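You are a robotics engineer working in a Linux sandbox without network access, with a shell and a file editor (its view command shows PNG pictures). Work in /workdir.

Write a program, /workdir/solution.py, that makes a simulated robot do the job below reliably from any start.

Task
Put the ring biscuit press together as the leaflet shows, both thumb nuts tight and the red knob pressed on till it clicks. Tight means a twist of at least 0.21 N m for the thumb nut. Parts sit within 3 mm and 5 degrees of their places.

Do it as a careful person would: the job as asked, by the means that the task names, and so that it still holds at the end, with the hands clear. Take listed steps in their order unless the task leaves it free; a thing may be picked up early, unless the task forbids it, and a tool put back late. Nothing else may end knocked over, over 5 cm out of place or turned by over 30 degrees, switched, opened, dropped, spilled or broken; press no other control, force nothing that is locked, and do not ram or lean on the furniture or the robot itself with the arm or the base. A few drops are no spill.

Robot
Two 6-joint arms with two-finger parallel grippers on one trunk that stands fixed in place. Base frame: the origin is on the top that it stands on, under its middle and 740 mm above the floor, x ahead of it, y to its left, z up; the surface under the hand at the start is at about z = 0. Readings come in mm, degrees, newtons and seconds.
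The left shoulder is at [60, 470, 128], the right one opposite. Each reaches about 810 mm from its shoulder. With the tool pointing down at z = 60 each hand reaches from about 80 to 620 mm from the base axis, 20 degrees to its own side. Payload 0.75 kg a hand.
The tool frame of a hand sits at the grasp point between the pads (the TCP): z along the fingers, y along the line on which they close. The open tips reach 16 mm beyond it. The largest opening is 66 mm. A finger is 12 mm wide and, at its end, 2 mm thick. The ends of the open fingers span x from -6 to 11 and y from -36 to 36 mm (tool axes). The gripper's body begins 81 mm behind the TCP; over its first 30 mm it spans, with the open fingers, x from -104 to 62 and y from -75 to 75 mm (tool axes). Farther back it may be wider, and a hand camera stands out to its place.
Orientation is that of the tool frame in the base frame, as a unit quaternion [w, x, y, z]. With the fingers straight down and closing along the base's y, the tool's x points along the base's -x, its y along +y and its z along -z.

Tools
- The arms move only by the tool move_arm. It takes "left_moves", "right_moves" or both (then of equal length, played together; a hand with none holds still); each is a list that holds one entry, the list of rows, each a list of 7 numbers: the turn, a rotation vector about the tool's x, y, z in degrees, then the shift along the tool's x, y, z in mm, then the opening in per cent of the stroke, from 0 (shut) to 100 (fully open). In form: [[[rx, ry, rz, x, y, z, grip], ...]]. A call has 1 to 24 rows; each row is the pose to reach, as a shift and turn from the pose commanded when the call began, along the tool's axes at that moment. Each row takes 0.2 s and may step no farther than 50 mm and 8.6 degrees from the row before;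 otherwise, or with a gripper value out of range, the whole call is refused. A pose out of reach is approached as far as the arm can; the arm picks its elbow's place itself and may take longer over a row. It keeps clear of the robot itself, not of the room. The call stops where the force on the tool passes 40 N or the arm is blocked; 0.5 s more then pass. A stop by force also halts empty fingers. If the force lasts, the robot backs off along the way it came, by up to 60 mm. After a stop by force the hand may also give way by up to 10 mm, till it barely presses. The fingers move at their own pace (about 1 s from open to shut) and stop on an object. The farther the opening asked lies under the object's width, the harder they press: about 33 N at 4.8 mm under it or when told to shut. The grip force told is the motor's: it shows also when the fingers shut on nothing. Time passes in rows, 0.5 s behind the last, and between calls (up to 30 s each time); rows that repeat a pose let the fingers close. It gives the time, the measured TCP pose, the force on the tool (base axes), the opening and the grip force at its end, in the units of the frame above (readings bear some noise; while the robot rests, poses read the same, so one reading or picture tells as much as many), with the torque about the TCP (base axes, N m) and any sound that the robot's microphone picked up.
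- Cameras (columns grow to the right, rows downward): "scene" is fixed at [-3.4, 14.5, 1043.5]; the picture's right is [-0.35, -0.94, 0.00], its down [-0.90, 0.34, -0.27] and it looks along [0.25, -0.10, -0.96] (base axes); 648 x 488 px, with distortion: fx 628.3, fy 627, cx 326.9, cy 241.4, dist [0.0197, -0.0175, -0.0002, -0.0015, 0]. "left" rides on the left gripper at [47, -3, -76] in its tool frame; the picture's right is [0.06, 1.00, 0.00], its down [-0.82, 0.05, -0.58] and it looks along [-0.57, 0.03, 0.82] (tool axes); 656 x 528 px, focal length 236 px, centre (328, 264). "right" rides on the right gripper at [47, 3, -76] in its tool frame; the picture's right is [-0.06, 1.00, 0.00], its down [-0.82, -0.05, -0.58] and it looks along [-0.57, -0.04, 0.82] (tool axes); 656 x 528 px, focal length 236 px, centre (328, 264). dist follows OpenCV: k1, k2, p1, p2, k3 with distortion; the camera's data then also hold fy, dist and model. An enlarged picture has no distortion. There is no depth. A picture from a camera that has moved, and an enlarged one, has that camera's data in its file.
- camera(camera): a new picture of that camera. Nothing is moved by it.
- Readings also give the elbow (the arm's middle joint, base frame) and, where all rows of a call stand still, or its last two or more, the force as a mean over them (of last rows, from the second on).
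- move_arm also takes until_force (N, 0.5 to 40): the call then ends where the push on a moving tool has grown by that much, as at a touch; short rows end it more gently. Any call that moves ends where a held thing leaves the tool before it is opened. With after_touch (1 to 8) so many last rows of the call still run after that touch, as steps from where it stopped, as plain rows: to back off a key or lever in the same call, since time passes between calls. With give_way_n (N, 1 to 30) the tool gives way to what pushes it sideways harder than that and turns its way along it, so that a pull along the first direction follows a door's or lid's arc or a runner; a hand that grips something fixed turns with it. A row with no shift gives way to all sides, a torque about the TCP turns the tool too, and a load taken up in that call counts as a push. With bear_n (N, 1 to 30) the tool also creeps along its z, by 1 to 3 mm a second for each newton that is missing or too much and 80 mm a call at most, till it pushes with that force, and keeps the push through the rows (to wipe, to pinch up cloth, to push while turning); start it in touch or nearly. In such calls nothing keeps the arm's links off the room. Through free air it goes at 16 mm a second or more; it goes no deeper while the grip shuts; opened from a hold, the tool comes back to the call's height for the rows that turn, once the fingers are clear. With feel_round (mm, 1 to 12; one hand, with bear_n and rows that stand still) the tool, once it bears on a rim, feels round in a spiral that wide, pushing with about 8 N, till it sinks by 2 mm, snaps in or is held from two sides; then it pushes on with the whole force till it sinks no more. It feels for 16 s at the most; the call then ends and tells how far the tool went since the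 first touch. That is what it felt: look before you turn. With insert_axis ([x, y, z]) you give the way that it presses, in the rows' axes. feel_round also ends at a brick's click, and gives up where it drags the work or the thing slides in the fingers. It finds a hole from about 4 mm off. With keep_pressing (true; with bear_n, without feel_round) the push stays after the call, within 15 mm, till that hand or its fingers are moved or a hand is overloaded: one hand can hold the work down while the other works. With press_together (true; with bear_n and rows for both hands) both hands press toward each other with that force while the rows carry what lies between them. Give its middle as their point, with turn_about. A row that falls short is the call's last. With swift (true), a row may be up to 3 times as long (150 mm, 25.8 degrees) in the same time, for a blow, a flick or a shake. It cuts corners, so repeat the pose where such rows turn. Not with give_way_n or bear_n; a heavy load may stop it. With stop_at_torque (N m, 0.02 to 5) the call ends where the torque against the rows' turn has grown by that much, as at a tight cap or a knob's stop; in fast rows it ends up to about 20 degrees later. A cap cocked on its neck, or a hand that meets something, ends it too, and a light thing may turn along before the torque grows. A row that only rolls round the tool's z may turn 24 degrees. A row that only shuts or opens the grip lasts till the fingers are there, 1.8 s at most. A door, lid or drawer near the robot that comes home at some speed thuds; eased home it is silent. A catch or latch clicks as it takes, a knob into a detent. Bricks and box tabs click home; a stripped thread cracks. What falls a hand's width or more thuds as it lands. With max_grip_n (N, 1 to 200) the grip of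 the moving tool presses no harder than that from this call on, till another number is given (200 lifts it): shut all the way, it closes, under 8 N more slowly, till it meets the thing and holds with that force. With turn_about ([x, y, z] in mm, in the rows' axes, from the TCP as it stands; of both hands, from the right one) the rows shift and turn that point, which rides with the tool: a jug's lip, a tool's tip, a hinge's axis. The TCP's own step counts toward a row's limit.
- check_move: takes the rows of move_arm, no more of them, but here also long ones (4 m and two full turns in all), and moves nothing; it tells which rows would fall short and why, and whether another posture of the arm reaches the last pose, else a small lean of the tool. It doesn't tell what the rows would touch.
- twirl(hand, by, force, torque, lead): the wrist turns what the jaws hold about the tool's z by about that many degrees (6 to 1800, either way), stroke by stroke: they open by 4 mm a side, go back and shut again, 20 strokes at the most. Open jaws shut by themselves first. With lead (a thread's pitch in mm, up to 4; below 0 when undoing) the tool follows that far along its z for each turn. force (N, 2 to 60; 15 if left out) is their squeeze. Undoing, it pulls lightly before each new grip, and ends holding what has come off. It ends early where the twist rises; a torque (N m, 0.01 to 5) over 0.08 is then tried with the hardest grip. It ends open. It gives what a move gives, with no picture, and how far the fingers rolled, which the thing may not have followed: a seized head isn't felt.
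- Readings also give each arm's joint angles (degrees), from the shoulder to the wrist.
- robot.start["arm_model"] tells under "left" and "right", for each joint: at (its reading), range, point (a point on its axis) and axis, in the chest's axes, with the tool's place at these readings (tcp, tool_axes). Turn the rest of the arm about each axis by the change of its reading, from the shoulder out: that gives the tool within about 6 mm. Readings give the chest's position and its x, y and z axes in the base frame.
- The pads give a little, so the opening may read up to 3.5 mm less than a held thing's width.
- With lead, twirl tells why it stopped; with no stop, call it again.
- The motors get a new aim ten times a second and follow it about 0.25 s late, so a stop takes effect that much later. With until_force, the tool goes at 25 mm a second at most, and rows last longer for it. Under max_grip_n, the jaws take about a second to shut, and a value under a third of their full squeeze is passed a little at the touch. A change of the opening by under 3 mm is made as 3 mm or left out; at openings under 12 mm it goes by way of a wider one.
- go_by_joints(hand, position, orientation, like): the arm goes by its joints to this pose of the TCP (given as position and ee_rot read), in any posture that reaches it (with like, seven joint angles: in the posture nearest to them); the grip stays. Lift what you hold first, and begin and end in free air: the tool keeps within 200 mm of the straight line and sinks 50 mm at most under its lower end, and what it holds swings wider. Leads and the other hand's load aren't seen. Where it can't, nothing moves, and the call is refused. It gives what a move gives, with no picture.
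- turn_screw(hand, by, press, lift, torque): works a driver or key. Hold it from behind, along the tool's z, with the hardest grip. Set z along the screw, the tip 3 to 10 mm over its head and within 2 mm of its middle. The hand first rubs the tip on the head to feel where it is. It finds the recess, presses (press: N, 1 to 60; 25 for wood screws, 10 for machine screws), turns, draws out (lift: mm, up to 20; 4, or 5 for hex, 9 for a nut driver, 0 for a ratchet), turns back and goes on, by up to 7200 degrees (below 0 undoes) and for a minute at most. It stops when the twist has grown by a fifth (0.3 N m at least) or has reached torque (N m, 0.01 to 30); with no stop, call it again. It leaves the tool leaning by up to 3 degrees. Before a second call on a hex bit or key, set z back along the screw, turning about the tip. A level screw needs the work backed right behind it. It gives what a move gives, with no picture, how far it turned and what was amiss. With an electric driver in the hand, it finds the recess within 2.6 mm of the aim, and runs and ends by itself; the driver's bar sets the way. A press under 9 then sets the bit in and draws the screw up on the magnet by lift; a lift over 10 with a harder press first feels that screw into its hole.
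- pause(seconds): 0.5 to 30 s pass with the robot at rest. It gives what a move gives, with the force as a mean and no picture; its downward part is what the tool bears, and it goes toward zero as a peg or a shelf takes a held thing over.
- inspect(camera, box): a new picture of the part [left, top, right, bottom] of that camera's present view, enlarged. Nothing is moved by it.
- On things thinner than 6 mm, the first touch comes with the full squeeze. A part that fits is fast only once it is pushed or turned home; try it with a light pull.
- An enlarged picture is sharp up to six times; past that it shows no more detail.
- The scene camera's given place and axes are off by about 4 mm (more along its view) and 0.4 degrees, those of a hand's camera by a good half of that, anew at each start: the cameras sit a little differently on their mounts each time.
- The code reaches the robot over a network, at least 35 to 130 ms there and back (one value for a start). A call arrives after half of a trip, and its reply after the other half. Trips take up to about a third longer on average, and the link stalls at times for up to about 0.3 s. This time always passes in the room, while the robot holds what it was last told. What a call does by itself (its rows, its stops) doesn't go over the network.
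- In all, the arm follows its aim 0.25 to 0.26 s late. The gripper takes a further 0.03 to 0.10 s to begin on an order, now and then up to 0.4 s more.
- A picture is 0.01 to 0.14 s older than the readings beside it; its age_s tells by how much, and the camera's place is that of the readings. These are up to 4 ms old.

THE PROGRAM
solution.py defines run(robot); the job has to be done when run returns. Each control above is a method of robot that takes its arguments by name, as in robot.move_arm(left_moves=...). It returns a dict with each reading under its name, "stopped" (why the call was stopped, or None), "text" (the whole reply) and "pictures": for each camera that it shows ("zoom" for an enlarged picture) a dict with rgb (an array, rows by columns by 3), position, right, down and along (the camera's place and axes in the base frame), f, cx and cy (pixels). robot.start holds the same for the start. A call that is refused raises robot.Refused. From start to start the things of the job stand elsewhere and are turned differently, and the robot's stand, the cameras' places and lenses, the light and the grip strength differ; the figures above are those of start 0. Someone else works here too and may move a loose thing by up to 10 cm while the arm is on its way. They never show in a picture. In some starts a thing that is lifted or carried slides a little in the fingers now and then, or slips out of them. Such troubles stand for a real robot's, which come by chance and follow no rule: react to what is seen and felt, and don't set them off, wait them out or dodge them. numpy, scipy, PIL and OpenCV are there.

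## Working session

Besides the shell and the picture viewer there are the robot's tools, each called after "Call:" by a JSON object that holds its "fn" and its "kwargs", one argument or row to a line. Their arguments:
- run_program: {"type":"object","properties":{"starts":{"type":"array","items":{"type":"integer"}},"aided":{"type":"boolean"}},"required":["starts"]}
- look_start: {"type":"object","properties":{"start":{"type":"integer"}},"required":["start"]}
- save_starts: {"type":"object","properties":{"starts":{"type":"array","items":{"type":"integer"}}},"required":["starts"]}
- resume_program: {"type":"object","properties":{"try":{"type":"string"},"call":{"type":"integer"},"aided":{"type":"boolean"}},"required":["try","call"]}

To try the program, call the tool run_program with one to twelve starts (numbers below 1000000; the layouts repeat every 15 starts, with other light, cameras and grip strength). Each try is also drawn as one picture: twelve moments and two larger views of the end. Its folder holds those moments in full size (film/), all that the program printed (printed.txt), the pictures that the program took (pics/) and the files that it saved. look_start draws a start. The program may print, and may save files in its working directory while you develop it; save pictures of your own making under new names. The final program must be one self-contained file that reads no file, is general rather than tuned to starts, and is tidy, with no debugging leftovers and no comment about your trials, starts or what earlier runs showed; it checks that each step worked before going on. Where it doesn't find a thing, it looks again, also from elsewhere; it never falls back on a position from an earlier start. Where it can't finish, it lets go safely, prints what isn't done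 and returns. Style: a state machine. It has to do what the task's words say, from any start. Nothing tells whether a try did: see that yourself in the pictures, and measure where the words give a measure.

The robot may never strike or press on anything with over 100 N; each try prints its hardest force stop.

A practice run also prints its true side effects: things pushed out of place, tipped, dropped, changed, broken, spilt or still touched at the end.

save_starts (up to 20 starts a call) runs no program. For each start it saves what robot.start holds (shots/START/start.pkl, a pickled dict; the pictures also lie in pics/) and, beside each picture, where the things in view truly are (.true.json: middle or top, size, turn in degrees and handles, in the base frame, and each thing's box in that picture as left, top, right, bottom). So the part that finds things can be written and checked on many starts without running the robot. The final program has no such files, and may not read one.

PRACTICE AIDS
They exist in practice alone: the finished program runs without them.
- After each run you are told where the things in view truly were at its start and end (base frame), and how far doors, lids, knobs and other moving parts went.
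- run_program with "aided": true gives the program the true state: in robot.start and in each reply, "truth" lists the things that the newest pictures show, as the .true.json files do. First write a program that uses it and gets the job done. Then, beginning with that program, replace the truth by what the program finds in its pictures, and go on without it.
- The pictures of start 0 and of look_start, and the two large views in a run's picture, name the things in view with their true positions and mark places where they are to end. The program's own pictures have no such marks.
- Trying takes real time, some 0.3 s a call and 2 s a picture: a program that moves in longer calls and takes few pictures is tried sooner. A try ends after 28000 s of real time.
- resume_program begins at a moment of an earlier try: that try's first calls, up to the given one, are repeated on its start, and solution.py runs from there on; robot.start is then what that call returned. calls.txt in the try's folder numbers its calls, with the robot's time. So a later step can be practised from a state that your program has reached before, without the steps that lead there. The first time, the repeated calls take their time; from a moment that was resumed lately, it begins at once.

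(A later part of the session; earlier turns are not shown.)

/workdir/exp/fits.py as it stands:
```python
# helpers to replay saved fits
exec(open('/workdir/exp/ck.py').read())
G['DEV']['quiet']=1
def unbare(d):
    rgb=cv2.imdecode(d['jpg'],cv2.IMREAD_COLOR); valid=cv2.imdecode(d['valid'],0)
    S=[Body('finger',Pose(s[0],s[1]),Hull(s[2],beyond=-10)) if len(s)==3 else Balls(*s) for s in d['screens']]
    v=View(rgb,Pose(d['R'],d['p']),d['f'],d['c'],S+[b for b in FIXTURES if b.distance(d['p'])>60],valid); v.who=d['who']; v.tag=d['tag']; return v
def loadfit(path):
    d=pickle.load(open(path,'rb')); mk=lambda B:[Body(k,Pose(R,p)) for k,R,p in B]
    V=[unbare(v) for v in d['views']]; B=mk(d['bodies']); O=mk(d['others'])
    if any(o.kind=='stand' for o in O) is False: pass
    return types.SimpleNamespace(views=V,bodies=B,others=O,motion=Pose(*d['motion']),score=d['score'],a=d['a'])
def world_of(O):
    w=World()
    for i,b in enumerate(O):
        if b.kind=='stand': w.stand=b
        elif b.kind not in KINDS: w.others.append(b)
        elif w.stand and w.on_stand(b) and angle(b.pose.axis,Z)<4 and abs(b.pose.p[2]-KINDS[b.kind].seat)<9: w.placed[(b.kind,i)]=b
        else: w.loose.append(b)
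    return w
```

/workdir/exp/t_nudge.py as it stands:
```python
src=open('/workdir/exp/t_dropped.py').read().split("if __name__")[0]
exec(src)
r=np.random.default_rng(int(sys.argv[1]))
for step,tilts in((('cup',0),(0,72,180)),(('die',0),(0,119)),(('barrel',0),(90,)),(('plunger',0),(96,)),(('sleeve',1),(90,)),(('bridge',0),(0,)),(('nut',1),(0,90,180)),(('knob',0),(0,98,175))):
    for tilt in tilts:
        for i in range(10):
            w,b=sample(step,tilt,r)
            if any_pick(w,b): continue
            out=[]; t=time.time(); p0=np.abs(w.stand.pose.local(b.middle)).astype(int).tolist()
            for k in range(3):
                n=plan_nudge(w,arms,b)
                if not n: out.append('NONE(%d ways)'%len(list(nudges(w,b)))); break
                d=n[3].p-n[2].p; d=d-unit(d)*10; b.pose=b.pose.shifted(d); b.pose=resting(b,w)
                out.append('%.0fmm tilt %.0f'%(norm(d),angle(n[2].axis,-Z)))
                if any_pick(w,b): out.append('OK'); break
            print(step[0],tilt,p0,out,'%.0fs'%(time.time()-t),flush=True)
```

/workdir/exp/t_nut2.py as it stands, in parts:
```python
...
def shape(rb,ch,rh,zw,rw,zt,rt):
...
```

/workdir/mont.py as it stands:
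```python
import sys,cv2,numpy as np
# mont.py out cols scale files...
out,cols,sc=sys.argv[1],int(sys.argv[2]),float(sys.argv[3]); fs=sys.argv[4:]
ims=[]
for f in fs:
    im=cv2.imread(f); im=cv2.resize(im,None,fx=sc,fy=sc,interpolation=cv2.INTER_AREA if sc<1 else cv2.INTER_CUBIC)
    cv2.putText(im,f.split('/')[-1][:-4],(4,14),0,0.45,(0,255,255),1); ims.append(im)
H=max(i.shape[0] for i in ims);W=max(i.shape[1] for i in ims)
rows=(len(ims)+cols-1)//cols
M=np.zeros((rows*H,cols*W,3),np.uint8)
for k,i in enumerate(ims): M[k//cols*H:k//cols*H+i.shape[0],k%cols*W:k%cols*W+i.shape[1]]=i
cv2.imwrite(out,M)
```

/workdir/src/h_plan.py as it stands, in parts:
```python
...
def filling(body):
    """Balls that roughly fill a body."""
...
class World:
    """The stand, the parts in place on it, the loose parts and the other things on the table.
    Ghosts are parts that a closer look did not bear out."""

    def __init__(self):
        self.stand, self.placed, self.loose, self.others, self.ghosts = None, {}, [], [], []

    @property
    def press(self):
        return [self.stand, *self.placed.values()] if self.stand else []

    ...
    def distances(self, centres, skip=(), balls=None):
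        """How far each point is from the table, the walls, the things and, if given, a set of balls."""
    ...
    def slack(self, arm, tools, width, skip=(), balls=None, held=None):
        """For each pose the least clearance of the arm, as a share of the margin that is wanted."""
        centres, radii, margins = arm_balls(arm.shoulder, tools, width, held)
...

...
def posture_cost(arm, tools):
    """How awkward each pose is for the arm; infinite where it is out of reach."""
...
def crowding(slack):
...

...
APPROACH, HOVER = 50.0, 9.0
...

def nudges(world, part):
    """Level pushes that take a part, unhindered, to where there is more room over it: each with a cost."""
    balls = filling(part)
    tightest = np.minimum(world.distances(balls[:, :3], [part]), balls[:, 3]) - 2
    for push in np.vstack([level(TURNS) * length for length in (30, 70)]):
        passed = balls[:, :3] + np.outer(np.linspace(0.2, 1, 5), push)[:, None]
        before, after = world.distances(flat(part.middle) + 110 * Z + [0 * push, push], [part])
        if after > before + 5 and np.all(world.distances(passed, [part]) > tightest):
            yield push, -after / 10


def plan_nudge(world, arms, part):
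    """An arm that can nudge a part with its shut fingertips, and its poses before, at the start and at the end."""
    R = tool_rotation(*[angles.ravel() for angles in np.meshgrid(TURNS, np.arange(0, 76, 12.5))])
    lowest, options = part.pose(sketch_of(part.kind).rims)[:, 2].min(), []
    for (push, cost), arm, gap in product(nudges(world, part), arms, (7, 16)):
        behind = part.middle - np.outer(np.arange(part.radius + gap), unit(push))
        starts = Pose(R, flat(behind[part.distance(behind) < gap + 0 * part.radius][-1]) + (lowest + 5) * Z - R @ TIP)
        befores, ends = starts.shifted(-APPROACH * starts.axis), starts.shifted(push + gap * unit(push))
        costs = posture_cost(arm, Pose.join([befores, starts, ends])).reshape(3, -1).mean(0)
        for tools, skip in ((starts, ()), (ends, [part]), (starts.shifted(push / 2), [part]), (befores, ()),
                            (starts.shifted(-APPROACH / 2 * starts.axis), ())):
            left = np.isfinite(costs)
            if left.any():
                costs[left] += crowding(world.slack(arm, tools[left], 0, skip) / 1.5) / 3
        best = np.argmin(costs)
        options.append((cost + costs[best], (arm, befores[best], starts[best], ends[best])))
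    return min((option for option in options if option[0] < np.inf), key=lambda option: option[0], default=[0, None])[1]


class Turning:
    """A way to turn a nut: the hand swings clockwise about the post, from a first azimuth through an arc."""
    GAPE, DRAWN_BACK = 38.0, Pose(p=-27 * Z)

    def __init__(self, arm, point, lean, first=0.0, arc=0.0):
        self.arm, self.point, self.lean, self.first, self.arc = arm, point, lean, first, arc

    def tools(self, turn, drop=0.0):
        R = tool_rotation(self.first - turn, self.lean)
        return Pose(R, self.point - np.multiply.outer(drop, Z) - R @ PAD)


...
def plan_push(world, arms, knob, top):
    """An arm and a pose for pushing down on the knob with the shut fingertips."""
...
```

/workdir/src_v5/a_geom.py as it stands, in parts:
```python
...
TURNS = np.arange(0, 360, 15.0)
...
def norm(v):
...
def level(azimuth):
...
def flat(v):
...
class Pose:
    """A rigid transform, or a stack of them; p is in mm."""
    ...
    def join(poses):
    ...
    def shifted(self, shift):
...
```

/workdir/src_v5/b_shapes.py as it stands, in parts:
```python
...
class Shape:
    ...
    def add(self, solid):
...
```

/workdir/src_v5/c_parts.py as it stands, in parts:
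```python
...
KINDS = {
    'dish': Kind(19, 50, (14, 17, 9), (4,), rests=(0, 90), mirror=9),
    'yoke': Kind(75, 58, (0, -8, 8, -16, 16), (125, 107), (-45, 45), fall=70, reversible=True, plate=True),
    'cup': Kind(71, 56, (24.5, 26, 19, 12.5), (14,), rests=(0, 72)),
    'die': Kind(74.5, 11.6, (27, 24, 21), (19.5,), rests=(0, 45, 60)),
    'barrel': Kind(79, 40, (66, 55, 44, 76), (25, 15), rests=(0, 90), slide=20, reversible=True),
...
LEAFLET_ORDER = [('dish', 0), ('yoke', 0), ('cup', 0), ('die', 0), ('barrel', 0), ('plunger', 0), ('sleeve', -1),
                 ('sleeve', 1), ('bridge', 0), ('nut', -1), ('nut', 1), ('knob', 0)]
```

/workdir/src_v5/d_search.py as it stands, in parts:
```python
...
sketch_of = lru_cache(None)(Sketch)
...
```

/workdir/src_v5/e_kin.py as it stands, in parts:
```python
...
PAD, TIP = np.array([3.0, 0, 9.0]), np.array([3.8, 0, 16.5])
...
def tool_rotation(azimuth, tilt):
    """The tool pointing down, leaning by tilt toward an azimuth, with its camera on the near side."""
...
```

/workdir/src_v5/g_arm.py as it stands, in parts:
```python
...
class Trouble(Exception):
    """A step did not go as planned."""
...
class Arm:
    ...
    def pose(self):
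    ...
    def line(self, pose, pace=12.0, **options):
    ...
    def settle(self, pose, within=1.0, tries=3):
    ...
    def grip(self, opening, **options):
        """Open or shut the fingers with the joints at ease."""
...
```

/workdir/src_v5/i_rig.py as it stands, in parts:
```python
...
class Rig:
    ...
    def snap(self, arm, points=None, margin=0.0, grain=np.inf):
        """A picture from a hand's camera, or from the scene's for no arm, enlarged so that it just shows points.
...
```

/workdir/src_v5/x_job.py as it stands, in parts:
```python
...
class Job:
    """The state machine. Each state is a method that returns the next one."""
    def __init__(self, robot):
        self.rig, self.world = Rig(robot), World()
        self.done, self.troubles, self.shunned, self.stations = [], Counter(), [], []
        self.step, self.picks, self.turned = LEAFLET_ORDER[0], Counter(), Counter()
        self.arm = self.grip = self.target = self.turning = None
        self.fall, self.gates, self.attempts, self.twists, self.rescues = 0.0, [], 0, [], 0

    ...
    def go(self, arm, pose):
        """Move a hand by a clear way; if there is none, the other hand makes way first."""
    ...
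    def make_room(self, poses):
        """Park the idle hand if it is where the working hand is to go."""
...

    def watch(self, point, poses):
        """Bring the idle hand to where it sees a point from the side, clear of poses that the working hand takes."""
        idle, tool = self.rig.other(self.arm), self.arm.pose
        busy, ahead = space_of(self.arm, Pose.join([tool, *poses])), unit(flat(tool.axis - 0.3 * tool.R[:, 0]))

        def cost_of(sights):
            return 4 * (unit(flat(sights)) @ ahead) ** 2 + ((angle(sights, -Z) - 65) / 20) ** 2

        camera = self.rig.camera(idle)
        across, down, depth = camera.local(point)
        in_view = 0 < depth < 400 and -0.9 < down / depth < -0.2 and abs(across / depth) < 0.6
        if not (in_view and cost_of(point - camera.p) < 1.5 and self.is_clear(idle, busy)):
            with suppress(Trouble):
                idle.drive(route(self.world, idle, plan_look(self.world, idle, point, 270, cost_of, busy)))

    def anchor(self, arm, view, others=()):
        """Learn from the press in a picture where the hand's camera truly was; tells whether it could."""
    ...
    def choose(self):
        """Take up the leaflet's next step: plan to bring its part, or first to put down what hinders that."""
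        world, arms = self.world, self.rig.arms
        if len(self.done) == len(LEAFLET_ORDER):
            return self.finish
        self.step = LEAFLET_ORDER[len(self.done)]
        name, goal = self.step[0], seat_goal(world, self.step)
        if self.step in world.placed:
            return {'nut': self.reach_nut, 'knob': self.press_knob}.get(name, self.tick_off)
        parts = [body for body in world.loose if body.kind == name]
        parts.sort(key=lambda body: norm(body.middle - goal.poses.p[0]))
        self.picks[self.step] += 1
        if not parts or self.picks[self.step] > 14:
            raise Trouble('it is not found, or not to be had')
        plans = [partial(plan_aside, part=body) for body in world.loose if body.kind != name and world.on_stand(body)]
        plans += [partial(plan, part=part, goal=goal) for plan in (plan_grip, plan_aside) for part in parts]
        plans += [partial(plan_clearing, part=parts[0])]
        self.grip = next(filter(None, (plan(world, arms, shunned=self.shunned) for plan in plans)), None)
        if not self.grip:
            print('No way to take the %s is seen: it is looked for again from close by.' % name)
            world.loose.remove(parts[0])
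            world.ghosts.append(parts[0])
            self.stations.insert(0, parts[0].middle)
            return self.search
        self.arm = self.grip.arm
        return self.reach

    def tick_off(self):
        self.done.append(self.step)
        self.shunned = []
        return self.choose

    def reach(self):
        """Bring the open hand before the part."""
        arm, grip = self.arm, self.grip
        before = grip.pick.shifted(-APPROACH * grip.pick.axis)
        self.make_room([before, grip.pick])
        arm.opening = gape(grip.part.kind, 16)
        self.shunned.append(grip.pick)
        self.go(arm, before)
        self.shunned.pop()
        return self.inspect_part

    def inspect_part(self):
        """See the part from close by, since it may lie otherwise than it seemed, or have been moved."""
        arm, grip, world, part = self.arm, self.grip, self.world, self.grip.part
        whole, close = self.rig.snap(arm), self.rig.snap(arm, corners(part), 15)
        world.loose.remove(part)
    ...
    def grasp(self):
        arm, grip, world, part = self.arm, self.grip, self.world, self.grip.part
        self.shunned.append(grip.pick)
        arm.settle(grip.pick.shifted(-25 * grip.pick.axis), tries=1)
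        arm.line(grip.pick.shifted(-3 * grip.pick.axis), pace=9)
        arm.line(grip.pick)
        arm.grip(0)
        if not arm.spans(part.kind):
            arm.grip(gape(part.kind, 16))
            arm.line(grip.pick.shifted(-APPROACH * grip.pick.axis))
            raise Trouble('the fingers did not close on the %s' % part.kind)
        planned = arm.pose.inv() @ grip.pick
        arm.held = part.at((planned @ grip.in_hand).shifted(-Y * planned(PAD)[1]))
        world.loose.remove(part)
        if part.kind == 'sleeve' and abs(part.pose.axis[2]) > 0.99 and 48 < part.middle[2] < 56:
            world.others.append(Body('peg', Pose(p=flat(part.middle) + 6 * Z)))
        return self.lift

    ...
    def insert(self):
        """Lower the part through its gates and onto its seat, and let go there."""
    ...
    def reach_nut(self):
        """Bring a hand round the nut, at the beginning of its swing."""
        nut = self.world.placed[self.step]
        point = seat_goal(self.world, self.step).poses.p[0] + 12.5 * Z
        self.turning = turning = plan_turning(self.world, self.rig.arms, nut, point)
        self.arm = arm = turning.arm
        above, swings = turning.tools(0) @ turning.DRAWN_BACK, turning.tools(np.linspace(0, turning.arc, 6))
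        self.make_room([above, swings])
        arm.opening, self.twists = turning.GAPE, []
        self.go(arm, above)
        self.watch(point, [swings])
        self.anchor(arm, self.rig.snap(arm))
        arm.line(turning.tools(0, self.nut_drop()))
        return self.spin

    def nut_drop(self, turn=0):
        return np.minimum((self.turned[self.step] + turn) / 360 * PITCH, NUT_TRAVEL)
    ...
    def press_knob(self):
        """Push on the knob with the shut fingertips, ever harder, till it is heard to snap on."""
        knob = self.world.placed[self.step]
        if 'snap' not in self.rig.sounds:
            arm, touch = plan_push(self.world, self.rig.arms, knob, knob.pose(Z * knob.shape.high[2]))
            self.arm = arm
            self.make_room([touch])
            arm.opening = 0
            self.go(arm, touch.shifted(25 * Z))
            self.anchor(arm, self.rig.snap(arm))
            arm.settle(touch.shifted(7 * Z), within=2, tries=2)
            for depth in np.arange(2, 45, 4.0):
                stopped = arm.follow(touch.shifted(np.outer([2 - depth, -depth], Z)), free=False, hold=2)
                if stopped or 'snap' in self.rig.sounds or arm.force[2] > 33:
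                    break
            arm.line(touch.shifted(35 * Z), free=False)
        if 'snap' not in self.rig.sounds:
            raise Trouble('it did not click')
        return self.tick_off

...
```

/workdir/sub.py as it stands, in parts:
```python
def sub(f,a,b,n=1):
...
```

```bash
cd /workdir && export OMP_NUM_THREADS=1 OPENBLAS_NUM_THREADS=1 && cp src_v5/h_plan.py src/h_plan.py && python - <<'E'
from sub import *
sub('src/h_plan.py','''class Turning:
''','''def nudges(world, part):
    """Unhindered pushes that take a part to where there is more room: where the fingertips begin and end, a cost."""
    balls, middle = filling(part), flat(part.middle)
    centres, radii = balls[:, :3], balls[:, 3]
    tightest, offsets = np.minimum(world.distances(centres, [part]), radii) - 2, middle - flat(centres)
    low = middle + Z * (part.pose(sketch_of(part.kind).rims)[:, 2].min() + 5)
    for way, length in product(level(TURNS), (35, 70)):
        before, after = world.distances(middle + 110 * Z + np.outer([0, length], way), [part])
        passed = centres + np.outer(np.linspace(0.2, 1, 5) * length, way)[:, None]
        if after > before + 5 and np.all(world.distances(passed, [part]) > tightest):
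            back = np.max(offsets @ way + radii, initial=0, where=norm(np.cross(offsets, way)) < radii + 3)
            for gap in (7, 16):
                yield low - (back + gap) * way, low + (length - back) * way, -after / 10


def plan_nudge(world, arms, part):
    """An arm that can nudge a part with its shut fingertips, and its poses before, at the start and at the end."""
    R = tool_rotation(*[angles.ravel() for angles in np.meshgrid(TURNS, np.arange(0, 76, 12.5))])
    best, least = None, np.inf
    for (first, last, cost), arm in product(nudges(world, part), arms):
        starts = Pose(R, first - R @ TIP)
        coming = [starts.shifted(-back * starts.axis) for back in (APPROACH, APPROACH / 2, 0)]
        pushing = [starts.shifted(share * (last - first)) for share in (0.5, 1)]
        costs = cost + posture_cost(arm, Pose.join(coming + pushing)).reshape(-1, len(starts)).mean(0)
        for tools, skip in [*product(coming, [[]]), *product(pushing, [[part]])]:
            hopeful = costs < least
            if hopeful.any():
                costs[hopeful] += crowding(world.slack(arm, tools[hopeful], 0, skip) / 1.5) / 3
        index = np.argmin(costs)
        if costs[index] < least:
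            best, least = (arm, coming[0][index], starts[index], pushing[-1][index]), costs[index]
    return best


class Turning:
''')
sub('src/h_plan.py','''    Ghosts are parts that a closer look did not bear out."""''','''    Ghosts are parts as they once seemed to lie, and are not expected to lie any more."""''')
sub('src/x_job.py','''        if not self.grip:
            print('No way to take the %s is seen: it is looked for again from close by.' % name)
            world.loose.remove(parts[0])
            world.ghosts.append(parts[0])
            self.stations.insert(0, parts[0].middle)
            return self.search
        self.arm = self.grip.arm
        return self.reach
''','''        if not self.grip:
            print('No way to take the %s is seen.' % name)
            self.awkward = parts[0]
            return self.nudge if self.step in self.looked_again else self.look_again
        self.arm = self.grip.arm
        return self.reach

    def look_again(self):
        """Look afresh, from close by, for a part that no hand can take."""
        self.looked_again.add(self.step)
        self.world.loose.remove(self.awkward)
        self.stations.insert(0, self.awkward.middle)
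        return self.search

    def nudge(self):
        """Push a part that no hand can take out into the open, and go back the same way."""
        push = plan_nudge(self.world, self.rig.arms, self.awkward)
        self.world.ghosts.append(self.awkward)
        if not push:
            return self.look_again
        self.arm, before, start, end = push
        self.come_shut(before, [start, end])
        if not self.arm.line(start, pace=9, free=False) and norm(self.arm.pose.p - start.p) < 6:
            self.arm.line(end, pace=5, free=False)
            self.arm.line(start, free=False)
        self.arm.line(before, free=False)
        self.world.loose.remove(self.awkward)
        return self.recover
''')
sub('src/x_job.py','''            arm, touch = plan_push(self.world, self.rig.arms, knob, knob.pose(Z * knob.shape.high[2]))
            self.arm = arm
            self.make_room([touch])
            arm.opening = 0
            self.go(arm, touch.shifted(25 * Z))
            self.anchor(arm, self.rig.snap(arm))
            arm.settle(touch.shifted(7 * Z), within=2, tries=2)
''','''            arm, touch = plan_push(self.world, self.rig.arms, knob, knob.pose(Z * knob.shape.high[2]))
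            self.arm, arm.opening = arm, 0
            self.come_to(touch.shifted(25 * Z), [touch])
            arm.settle(touch.shifted(7 * Z), within=2, tries=2)
''')
sub('src/x_job.py','''        self.arm, before, start, end = push
        self.come_shut(before, [start, end])
        if not self.arm.line(start, pace=9, free=False) and norm(self.arm.pose.p - start.p) < 6:
            self.arm.line(end, pace=5, free=False)
            self.arm.line(start, free=False)
        self.arm.line(before, free=False)
''','''        arm, before, start, end = push
        self.arm, arm.opening = arm, 0
        self.come_to(before, [start, end])
        if not arm.line(start, pace=9, free=False) and norm(arm.pose.p - start.p) < 6:
            arm.line(end, pace=5, free=False)
            arm.line(start, free=False)
        arm.line(before, free=False)
''')
sub('src/x_job.py','''        self.arm = arm = turning.arm
        above, swings = turning.tools(0) @ turning.DRAWN_BACK, turning.tools(np.linspace(0, turning.arc, 6))
        self.make_room([above, swings])
        arm.opening, self.twists = turning.GAPE, []
        self.go(arm, above)
        self.watch(point, [swings])
        self.anchor(arm, self.rig.snap(arm))
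        arm.line(turning.tools(0, self.nut_drop()))
        return self.spin
''','''        self.arm = arm = turning.arm
        above, swings = turning.tools(0) @ turning.DRAWN_BACK, turning.tools(np.linspace(0, turning.arc, 6))
        arm.opening, self.twists = turning.GAPE, []
        self.come_to(above, [swings])
        self.watch(point, [swings])
        around = turning.tools(0, self.nut_drop())
        if arm.line(around, free=False) or arm.pose.p[2] > around.p[2] + 9:
            arm.line(above, free=False)
            raise Trouble('the fingers did not get round it')
        return self.spin
''')
sub('src/x_job.py','''    def watch(self, point, poses):
''','''    def come_to(self, pose, onward):
        """Bring the working hand exactly to a pose by the press, with room for the poses that it takes from there."""
        self.make_room([pose, *onward])
        self.go(self.arm, pose)
        self.anchor(self.arm, self.rig.snap(self.arm))
        self.arm.settle(pose, within=2.5)

    def watch(self, point, poses):
''')
sub('src/x_job.py','''        arm.settle(grip.pick.shifted(-25 * grip.pick.axis), tries=1)
''','''        arm.settle(grip.pick.shifted(-25 * grip.pick.axis), within=3.5)
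''')
sub('src/x_job.py','''        self.step, self.picks, self.turned = LEAFLET_ORDER[0], Counter(), Counter()
        self.arm = self.grip = self.target = self.turning = None
''','''        self.step, self.picks, self.turned, self.looked_again = LEAFLET_ORDER[0], Counter(), Counter(), set()
        self.arm = self.grip = self.target = self.turning = self.awkward = None
''')
E
cat exp/trace.py; sed -i 's/d=d-unit(d)\*10/d=d-unit(d)*10/' exp/t_nudge.py; ./build.sh dev; (timeout 280 python exp/t_nudge.py 0 > /tmp/n0.txt 2>&1 & timeout 280 python exp/t_nudge.py 1 > /tmp/n1.txt 2>&1; wait); cat /tmp/n0.txt /tmp/n1.txt
```

```text
CHECKPOINTS = ('choose', 'carry', 'reach_nut', 'press_knob', 'tighten', 'recover', 'survey', 'align')
for _n in 'rise survey audit back_out search choose tick_off reach inspect_part grasp lift check_hold carry set_aside put_down align insert verify reach_nut spin tighten check_nut press_knob recover abandon finish'.split(): traced(_n)
def run(robot):
    DEV['robot'] = robot
    try:
        if 'RESUME' in globals():
            job = Loader(open(RESUME, 'rb')).load(); DEV['calls'] = int(os.path.basename(RESUME).split('_')[1])
            job.rise = getattr(job, globals().get('RESUME_AT') or os.path.basename(RESUME)[:-4].split('_', 2)[2])
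        else: job = Job(robot)
        job.run()
    except Exception:
        log(traceback.format_exc()); print(traceback.format_exc()[-600:])
    log('END cpu %.0f' % time.process_time())
cup 72 [48, 33, 43] ['76mm tilt 50', 'OK'] 3s
die 119 [79, 44, 30] ['76mm tilt 38', 'OK'] 3s
bridge 0 [30, 57, 24] ['41mm tilt 38', '76mm tilt 25', 'OK'] 8s
bridge 0 [90, 23, 23] ['76mm tilt 37', 'OK'] 3s
bridge 0 [66, 29, 23] ['76mm tilt 38', 'OK'] 6s
bridge 0 [56, 73, 24] ['41mm tilt 37', 'NONE(0 ways)'] 1s
nut 90 [49, 157, 13] ['32mm tilt 38', 'OK'] 4s
nut 180 [45, 29, 25] ['NONE(38 ways)'] 4s
knob 175 [35, 74, 11] ['67mm tilt 37', '76mm tilt 25', '41mm tilt 25', 'OK'] 10s
knob 175 [14, 77, 11] ['67mm tilt 37', 'OK'] 6s
knob 175 [64, 80, 11] ['76mm tilt 25', '76mm tilt 25', 'OK'] 4s
knob 175 [76, 78, 11] ['32mm tilt 37', '41mm tilt 25', 'NONE(0 ways)'] 5s
cup 180 [46, 86, 11] ['32mm tilt 25', 'OK'] 1s
cup 180 [29, 95, 11] ['NONE(6 ways)'] 0s
die 119 [156, 30, 12] ['41mm tilt 13', 'OK'] 0s
die 119 [131, 10, 12] ['76mm tilt 25', 'OK'] 0s
die 119 [121, 5, 12] ['76mm tilt 37', 'OK'] 1s
plunger 96 [31, 28, 29] ['76mm tilt 38', 'OK'] 5s
bridge 0 [21, 84, 6] ['76mm tilt 25', 'OK'] 4s
bridge 0 [109, 59, 13] ['NONE(24 ways)'] 3s
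nut 90 [43, 31, 31] ['67mm tilt 50', 'OK'] 5s
nut 90 [62, 30, 31] ['76mm tilt 50', 'OK'] 5s
nut 90 [83, 10, 31] ['76mm tilt 50', 'OK'] 8s
nut 180 [41, 26, 25] ['NONE(36 ways)'] 4s
nut 180 [42, 32, 25] ['76mm tilt 50', 'OK'] 6s
nut 180 [51, 27, 25] ['67mm tilt 50', 'NONE(8 ways)'] 7s
knob 98 [80, 86, 20] ['41mm tilt 25', 'NONE(4 ways)'] 2s
knob 175 [62, 145, 11] ['41mm tilt 13', 'NONE(0 ways)'] 3s
knob 175 [31, 76, 11] ['67mm tilt 38', 'OK'] 5s
knob 175 [105, 72, 11] ['67mm tilt 25', 'NONE(0 ways)'] 3s
```

```bash
cd /workdir && python - <<'E'
from sub import *
sub('src/x_job.py','around.p[2] + 9:','around.p[2] + 8:')
sub('exp/trace.py','search choose tick_off','search choose look_again nudge tick_off')
E
cat > exp/r141.py <<'E'
RESUME='/workdir/runs/034_start141/ck_207_choose.pkl'
Job.looked_again=set(); Job.awkward=None
KINDS['die'].holds=(27,24)
_tick=Job.tick_off
def tick_off(self):
    _tick(self); return self.finish
Job.tick_off=tick_off
E
./build.sh dev exp/r141.py
```

```text
(no output)
```

Call:
{"fn": "resume_program", "kwargs": {
  "try": "034_start141",
  "call": 207,
  "aided": true
}}

```text
start 141: the program ran to its end; ended at 723 s after 104 calls; force stops 0; side effects: none; picture: runs/035_start141/film.png
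truly, at the start (base frame, mm): press stand middle [307.0, 70.0, 100.0], turned -90.0 degrees; catch dish middle [247.0, -110.0, 17.0], turned -90.0 degrees; wide yoke middle [199.0, 231.0, 12.0], turned 164.0 degrees; die cup middle [247.0, -190.0, 20.0], turned -90.0 degrees; ring die middle [233.0, -316.0, 15.0], turned 4.0 degrees; dough barrel middle [398.0, -101.0, 52.0], turned -63.0 degrees; plunger middle [410.0, -193.0, 72.0], turned -171.0 degrees; spacer sleeve middle [382.0, 395.0, 51.0], turned -90.0 degrees; spacer sleeve middle [382.0, 335.0, 51.0], turned -90.0 degrees; narrow bridge middle [267.0, 444.0, 13.0], turned 70.0 degrees; thumb nut middle [245.0, 335.0, 16.0], turned 81.0 degrees; thumb nut middle [375.0, 230.0, 16.0], turned 90.0 degrees; palm knob middle [337.0, -180.0, 24.0], turned 90.0 degrees; draining board middle [307.0, -180.0, 8.0], turned -90.0 degrees; peg board middle [307.0, 320.0, 14.0], turned -90.0 degrees; press leaflet middle [576.0, 47.0, 133.0], turned -89.0 degrees
truly, at the end (base frame, mm): press stand middle [307.0, 70.0, 100.0], turned -90.0 degrees; catch dish middle [307.0, 70.0, 28.0], turned -68.0 degrees; wide yoke middle [307.0, 70.0, 80.0], turned 90.0 degrees; die cup middle [308.0, 69.0, 83.0], turned 97.0 degrees; ring die middle [308.0, 70.0, 90.0], turned -28.0 degrees; dough barrel middle [398.0, -101.0, 52.0], turned -63.0 degrees; plunger middle [410.0, -193.0, 72.0], turned -171.0 degrees; spacer sleeve middle [382.0, 395.0, 51.0], turned -90.0 degrees; spacer sleeve middle [382.0, 335.0, 51.0], turned -90.0 degrees; narrow bridge middle [267.0, 444.0, 13.0], turned 70.0 degrees; thumb nut middle [245.0, 335.0, 16.0], turned 81.0 degrees; thumb nut middle [375.0, 230.0, 16.0], turned 90.0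 degrees; palm knob middle [337.0, -180.0, 24.0], turned 90.0 degrees; tea towel middle [320.0, -477.0, 22.0], its own corners [[342.0, -392.0, 1.0], [265.0, -500.0, 1.0], [273.0, -562.0, 15.0], [410.0, -421.0, 1.0]], 23% lying open; peg board middle [307.0, 320.0, 14.0], turned -90.0 degrees; draining board middle [307.0, -180.0, 8.0], turned -90.0 degrees
No way to take the die is seen.
Trouble at the die: the die is not where it seemed to be
No way to take the die is seen.
Not done: barrel, plunger, sleeve, sleeve, bridge, nut, nut, knob.
```

```bash
cd /workdir && grep -v "weigh\|  fit\|truth" runs/035_start141/log.txt | cut -c1-230
```

```text
[207 0s 477] STATE choose ('die', 0)
[207 0s 536] STATE look_again ('die', 0)
[207 0s 536] STATE search ('die', 0)
[208 478s 563]    move r 12 to [ 231.79 -139.54  259.64] err [-0.79  1.97 -2.76] [-0.48 -0.39 -0.34] F [-2.7 -5.3 -3.6] w 19.9
[215 478s 577]   find die die [230. -34.  13.] tilt 116 q 0.50 g 1.6 scene
[215 478s 577]   world: stand [312.  70. 100.] tilt 0; dish [312.  69.  28.] tilt 0 (e5 t0); yoke [312.  69.  80.] tilt 0 (e5 t0); cup [312.  69.  83.] tilt 0 (e4 t0); knob [ 342. -181.   25.] tilt 3 (e5 t0); bridge [272. 442.  13
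[215 478s 577] STATE search ('die', 0)
[215 478s 577] STATE choose ('die', 0)
[215 478s 609]   plan die [230. -34.  13.] tilt 116 right ASIDE tilt 45 cost 10.8 pad [-2.77  0.   22.85] lean 112 pick q [ 72.  39.  72. -10.  79.  35.] put q [  58.   24.  128.  104.   57. -150.] at [140.3  -49.19  13.83]
[215 478s 609] STATE reach ('die', 0)
[216 512s 632]    move r 12 to [231.32 -17.42  60.18] err [-1.47  1.36 -0.07] [-0.23 -0.05  0.3 ] F [-1.8 -9.3 -0.4] w 28.1
[216 512s 632] STATE inspect_part ('die', 0)
[218 512s 636]   find die die [229. -34.  11.] tilt 119 q 0.50 g 1.3 right
[218 512s 636] TROUBLE inspect_part the die is not where it seemed to be
[218 512s 636] STATE recover ('die', 0)
[218 512s 636] STATE survey ('die', 0)
[219 518s 641]    move r 20 to [ 290.04 -419.74  290.52] err [ 0.17 -1.3   2.3 ] [ 0.86 -0.71 -0.29] F [ 4.2 -0.4  3.5] w 28.1
[233 518s 663]   find die die [229. -34.  12.] tilt 119 q 0.57 g 1.0 left
[233 518s 663]   world: stand [312.  70. 100.] tilt 0; dish [312.  69.  28.] tilt 0 (e5 t0); yoke [312.  69.  80.] tilt 0 (e5 t0); cup [312.  69.  83.] tilt 0 (e4 t0); knob [ 341. -179.   25.] tilt 2 (e4 t0); bridge [272. 442.  13
[233 518s 664] STATE audit ('die', 0)
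[235 518s 673] STATE search ('die', 0)
[235 518s 673] STATE choose ('die', 0)
[235 518s 739] STATE nudge ('die', 0)
[236 564s 767]    move r 17 to [263.92 -56.44  57.48] err [-4.24  1.01 -3.56] [-0.48 -0.46  0.37] F [-1.7 -4.8  0. ] w 0.0
[238 565s 771]    move r 1 to [263.92 -56.44  57.48] err [-0.78  0.34 -0.37] [-0.21  0.11  0.44] F [-1.3 -1.2 -3. ] w 0.0
[239 568s 774]    move r 8 to [258.45 -36.03  12.17] err [ 0.33 -0.75 -0.29] [-0.32 -0.13 -0.37] F [-1.5 -5.7  0.7] w 0.0
[240 572s 778]    move r 20 to [172.45 -36.03  12.17] err [ 3.84  0.58 -0.05] [-0.17 -0.31 -0.12] F [ 3.1  6.9 -0.8] w 0.0
[241 575s 781]    move r 9 to [258.45 -36.03  12.17] err [-0.09 -0.15  0.16] [-0.04 -0.1   0.05] F [-3.1 -5.5  0.9] w 0.0
[242 577s 783]    move r 7 to [263.92 -56.44  57.48] err [-0.25 -0.03 -2.67] [-0.12  0.08  0.25] F [ 1.3  3.7 -2.6] w 0.0
[242 577s 783] STATE recover ('die', 0)
[243 578s 785] STATE survey ('die', 0)
[244 583s 789]    move r 17 to [ 290.04 -419.74  290.52] err [-1.84 -1.96  1.9 ] [ 0.87 -0.74 -0.3 ] F [ 1.8  1.5 -4.1] w 37.8
[258 583s 813]   find die die [161. -36.  12.] tilt 118 q 0.42 g 0.7 scene
[258 583s 813]   world: stand [312.  70. 100.] tilt 0; dish [312.  69.  28.] tilt 0 (e5 t0); yoke [312.  69.  80.] tilt 0 (e5 t0); cup [312.  69.  83.] tilt 0 (e4 t0); knob [ 341. -179.   25.] tilt 2 (e4 t0); bridge [272. 442.  13
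[258 583s 813] STATE audit ('die', 0)
[260 583s 824] STATE search ('die', 0)
[260 583s 824] STATE choose ('die', 0)
[260 583s 853]   plan die [161. -36.  13.] tilt 118 right ASIDE tilt 45 cost 4.0 pad [ 3.  0. 24.] lean 90 pick q [  71.   45.   65.   12.   96. -155.] put q [61. 31. 95. 46. 74. 55.] at [145.25 -42.75  14.14]
[260 583s 853] STATE reach ('die', 0)
[262 634s 883]    move r 42 to [184.66 -13.19  55.25] err [-3.67  1.95 -5.87] [-0.92 -1.4  -0.05] F [1.7 3.1 2.9] w 28.1
[262 634s 883] STATE inspect_part ('die', 0)
[264 634s 887]   find die die [162. -36.  12.] tilt 120 q 0.57 g 1.6 right
[264 634s 887] STATE grasp ('die', 0)
[265 637s 889]    move r 2 to [175.4  -23.08  30.41] err [-5.8   0.39 -6.18] [-0.89 -0.02  0.63] F [ 3.4 11.1 -1.2] w 28.1
[266 638s 890]    move r 1 to [175.4  -23.08  30.41] err [-2.19  0.87 -0.34] [0.01 0.01 0.12] F [ 3.9 11.3 -0.4] w 28.1
[267 640s 892]    move r 3 to [167.81 -30.43  11.11] err [ 1.07 -0.9  -0.48] [-0.2   0.02 -0.23] F [ 3.5 10.3 -2. ] w 28.1
[268 641s 893]    move r 1 to [166.78 -31.43   8.48] err [0.75 0.78 1.5 ] [-0.08 -0.17 -0.01] F [ 2.9  7.3 -0.9] w 28.1
[269 642s 895] STATE lift ('die', 0)
[270 644s 897]    move r 7 to [168.13 -31.25  59.84] err [ 0.62 -1.1  -2.11] [ 0.07 -0.19  0.16] F [-0.7 -0.6 -2.8] w 10.5
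[270 644s 897] STATE check_hold ('die', 0)
[271 644s 900]   in hand: pad [ 5.62  0.05 26.57] axis [ 1.   -0.   -0.06]
[271 644s 900] STATE carry ('die', 0)
[273 655s 915]    move r 41 to [130.95 -38.87  79.9 ] err [-0.99 -0.65  3.05] [ 0.31 -0.52  0.52] F [ 3.3  6.7 -1. ] w 10.5
[273 655s 915] STATE put_down ('die', 0)
[275 658s 920]    move r 6 to [130.79 -38.77  43.72] err [-0.05  0.01  0.12] [ 0.11  0.04 -0.45] F [-0.8 -1.9  1.5] w 10.5
[276 659s 922]    move r 3 to [130.79 -38.77  34.22] err [ 0.4   0.11 -0.41] [ 0.04 -0.1   0.02] F [-2.9 -3.6 -0.1] w 10.5
[278 662s 926]    move r 3 to [159.53 -46.65  67.83] err [ 0.02 -0.38 -0.92] [-0.08  0.32  0.16] F [-1.6 -0.7 -3.8] w 19.5
[278 662s 926] STATE choose ('die', 0)
[278 662s 927]   plan die [135. -40.  25.] tilt 45 right seat cost 0.6 pad [ 0.  0. 27.] lean 45 pick q [ 82.  23.  95.  -0.  62. -83.] put q [ 77.  36.  70. -47.  59.  82.] at [311.86  69.58  74.5 ]
[278 662s 927] STATE reach ('die', 0)
[280 672s 935]    move r 33 to [127.14 -37.68  83.21] err [ 0.79 -0.23  0.14] [-0.06 -0.36 -0.44] F [ 0.7  0.4 -2.8] w 27.7
[280 672s 935] STATE inspect_part ('die', 0)
[282 672s 939]   find die die [144. -42.  15.] tilt 1 q 0.64 g 2.7 right
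[283 672s 942] STATE choose ('die', 0)
[283 672s 943]   plan die [144. -42.  15.] tilt 1 right seat cost 0.6 pad [ 0.  0. 27.] lean 38 pick q [  63.   19.  113.   52.   47. -107.] put q [ 75.  38.  64. -36.  63.  73.] at [311.86  69.58  74.5 ]
[283 672s 943] STATE reach ('die', 0)
[284 678s 948]    move r 11 to [165.43 -64.64  66.55] err [0.14 1.98 2.21] [ 0.5  -0.23  0.28] F [ 4.1  5.4 -0.9] w 27.7
[284 678s 948] STATE inspect_part ('die', 0)
[286 678s 952]   find die die [143. -42.  15.] tilt 1 q 0.57 g 2.1 right
[286 678s 952] STATE grasp ('die', 0)
[287 682s 954]    move r 3 to [153.25 -52.55  46.53] err [ 1.35 -0.23  0.94] [ 0.18  0.05 -0.13] F [-2.4 -6.   2.6] w 27.7
[288 683s 956]    move r 3 to [144.04 -42.86  29.06] err [ 0.85 -0.42 -0.06] [-0.03  0.11 -0.38] F [-1.3 -4.5  1.8] w 27.7
[289 684s 957]    move r 1 to [142.79 -41.54  26.67] err [ 0.15 -0.6  -0.72] [-0.07 -0.08  0.11] F [-2.1 -5.2  0.8] w 27.7
[290 685s 958] STATE lift ('die', 0)
[291 687s 961]    move r 7 to [143.04 -42.03  75.95] err [ 0.73  0.3  -0.49] [-0.17 -0.37  0.08] F [ 0.1 -0.6 -4.6] w 10.5
[291 687s 961] STATE check_hold ('die', 0)
[292 687s 963]   in hand: pad [-0.91 -0.02 25.99] axis [-0.61 -0.   -0.79]
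[292 687s 963] STATE carry ('die', 0)
[294 695s 971]    move r 27 to [310.99  69.32 131.99] err [-3.79 -1.23 -4.54] [-0.91  0.58  0.21] F [-2.2 -8.1 -0.6] w 10.5
[295 699s 975]    move l 10 to [315.5  207.54 219.76] err [ 0.29 -2.76 -1.5 ] [ 0.51  0.38 -0.26] F [1.1 0.  2.8] w 65.9
[295 699s 975] STATE align ('die', 0)
[297 699s 980]   in hand: pad [-0.43  0.36 25.71] axis [-0.62 -0.01 -0.78]
[297 699s 980] STATE insert ('die', 0)
[298 702s 983]    move r 1 to [311.84  68.9  125.71] err [ 0.42 -0.17 -1.1 ] [-0.53 -0.04  0.33] F [1.8 6.3 2.4] w 10.5
[299 703s 985]    move r 1 to [311.84  68.9  124.21] err [-0.18 -0.6  -3.95] [-0.12  0.13  0.07] F [ 1.9 11.   0.9] w 10.5
[300 704s 986]    move r 1 to [311.84  68.9  123.21] err [-0.27  0.7  -0.51] [0.12 0.28 0.06] F [-1.  -5.2 -2. ] w 10.5
[301 705s 987]    move r 1 to [311.84  68.9  122.71] err [ 0.07 -0.32  0.12] [ 0.28  0.17 -0.38] F [ 2.2  5.5 -0.5] w 10.5
[302 706s 990]    move r 3 to [311.84  68.9  112.71] err [0.53 0.12 1.5 ] [ 0.15 -0.03 -0.  ] F [0.2 0.9 1.6] w 10.5
[302 706s 990]   gate 19.5 offset [ 0.49 -0.91  0.  ] height 14.0 True
[303 708s 991]    move r 3 to [311.35  69.81 102.22] err [ 0.67 -0.92  0.93] [ 0.05 -0.1  -0.1 ] F [0.5 2.3 1.6] w 10.5
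[304 709s 993]    move r 1 to [311.35  69.81  98.21] err [1.02 0.28 3.63] [ 0.26 -0.35  0.06] F [0.  2.  4.4] w 10.5
[306 712s 995]    move r 3 to [285.01  62.79 136.3 ] err [-0.19  0.79 -3.39] [-0.52 -0.03 -0.02] F [ 1.7  9.4 -0.3] w 19.5
[306 712s 995] STATE verify ('die', 0)
[308 712s 999]   placed [ 0.01 -0.54 75.44] tilt 0.3
[308 712s 999] STATE choose ('die', 0)
[308 712s 999] STATE tick_off ('die', 0)
[308 712s 999] STATE finish ('die', 0)
[309 716s 1003]    move l 10 to [290.04 419.74 290.52] err [-1.92  1.34  0.13] [-0.56 -0.15  0.83] F [ 1.4  0.2 -3.4] w 65.9
[311 723s 1010]    move r 26 to [ 290.04 -419.74  290.52] err [-3.11 -1.83  3.48] [ 1.19 -1.82 -0.4 ] F [ 4.9 -0.7  2.3] w 19.5
[311 723s 1010] END cpu 242
```

View /workdir/runs/035_start141/film.png

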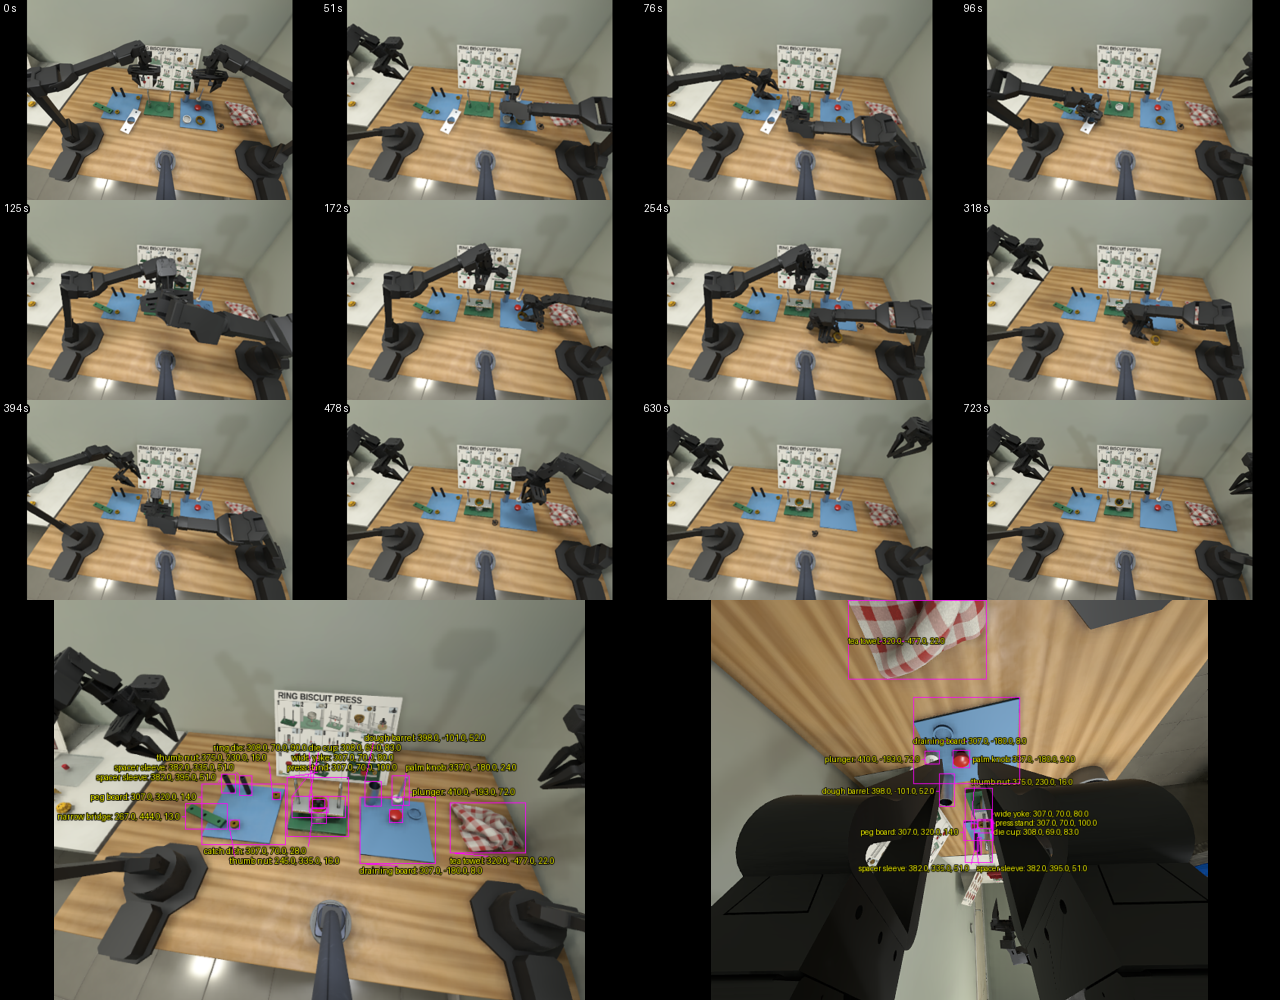

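```bash
cd /workdir && grep -A3 "inspect_part_die" runs/035_start141/log.txt | cut -c1-200 | head -40; python mont.py m.png 3 0.75 runs/035_start141/f*_inspect_part_die.jpg runs/035_start141/f*_check_hold_die.jpg; cat exp/t_dims.py
```

```text
[218 512s 635]   fit f004_inspect_part_die ['right'] score 0.44 n 600 shift [-0.52 -0.8  -1.51] turn [-2.05  2.84 -0.23] sd [0.07 0.06 0.27 3.64 2.43 2.43]
[218 512s 635]       truth [224.0, -34.0, 12.0] tilt 120 yaw -62.0 mine-truth [ 5.43 -0.44 -0.86] tilt 119.1
[218 512s 635]   weigh die [229. -34.  11.] tilt 119 q 0.33 g 0.2
[218 512s 636]   find die die [229. -34.  11.] tilt 119 q 0.50 g 1.3 right
--
[264 634s 886]   fit f017_inspect_part_die ['right'] score 0.60 n 481 shift [-0.96 -1.95 -2.5 ] turn [-0.35  0.64  0.38] sd [0.21 0.19 0.21 3.13 3.08 2.4 ]
[264 634s 886]       truth [155.0, -36.0, 12.0] tilt 119 yaw -53.0 mine-truth [ 5.12 -1.97 -1.83] tilt 118.7
[264 634s 886]   weigh die [160. -38.  10.] tilt 119 q 0.57 g 2.7
[264 634s 887]   find die die [162. -36.  12.] tilt 120 q 0.57 g 1.6 right
--
[282 672s 938]   fit f021_inspect_part_die ['right'] score 0.27 n 492 shift [  0.87   0.29 -10.2 ] turn [ 0.29  6.34 -1.36] sd [0.08 0.09 0.52 3.   1.04 3.9 ]
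[282 672s 938]       truth [139.0, -41.0, 15.0] tilt 0 yaw 90.0 mine-truth [-2.71  1.41 -0.46] tilt 38.9
[282 672s 938]   weigh die [136. -40.  15.] tilt 39 q 0.22 g -1.2
[282 672s 939]   find die die [144. -42.  15.] tilt 1 q 0.64 g 2.7 right
[283 672s 942]   fit f022_inspect_part_die ['right'] score 0.66 n 459 shift [ 0.07  0.02 -0.31] turn [ 0.54 -0.32 -0.01] sd [0.07 0.06 0.27 0.24 0.29 5.  ]
[283 672s 942]       truth [139.0, -41.0, 15.0] tilt 0 yaw 90.0 mine-truth [ 5.06 -1.12 -0.49] tilt 0.7
[283 672s 942]   weigh die [144. -42.  15.] tilt 1 q 0.59 g 3.7
[283 672s 942] STATE choose ('die', 0)
--
[286 678s 950]   fit f024_inspect_part_die ['right'] score 0.62 n 490 shift [-1.22  0.59 -0.57] turn [-0.55 -0.56 -0.  ] sd [0.17 0.18 0.25 0.22 0.22 5.  ]
[286 678s 950]       truth [139.0, -41.0, 15.0] tilt 0 yaw 90.0 mine-truth [ 3.84 -0.52 -0.33] tilt 0.2
[286 678s 950]   weigh die [143. -42.  15.] tilt 0 q 0.51 g 2.8
[286 678s 952]   find die die [143. -42.  15.] tilt 1 q 0.57 g 2.1 right
exec(open('/workdir/exp/fits.py').read())
import glob
def gather(kind,pats,least=0.36):
    F=[]
    for n in sorted(sum([glob.glob('/workdir/runs/%s_%s.pkl'%(p,kind)) for p in pats],[])):
        f=loadfit(n)
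        if f.score<least: continue
        f.pose=f.motion@f.bodies[0].pose; f.n=n; F.append(f)
    print(len(F)); return F
def descend(kind,F,shape,names,p,steps):
    def ev(p,keep=False):
        S=shape(*p); out=[]
        for f in F:
            b=Body(kind,f.pose,S)
            fit=refine(f.views,[b],f.others,within(2,3),b.middle,spreads=(3,2,1.5,1) if keep else (1.5,1))
            out.append(fit.score)
            if keep: f.pose=fit.motion@f.pose
        return np.array(out)
    p=np.array(p,float); print(np.array([f.score for f in F])); b=ev(p,True); print(b,b.mean())
    for step in steps:
        cur=ev(p,True).mean(); cur=ev(p).mean()
        for i in range(len(p)):
            for sg in (1,-1):
                moved=False
                while True:
                    q=p.copy(); q[i]+=sg*step
                    try: s=ev(q).mean()
                    except Exception: break
                    if s>cur+0.0005: p,cur,moved=q,s,True
                    else: break
                if moved: break
        print(step,' '.join('%s=%.2f'%a for a in zip(names.split(),p)),'%.3f'%cur,flush=True)
    print(ev(p,True)); print([round(float(angle(f.pose.axis,Z))) for f in F]); return p
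```

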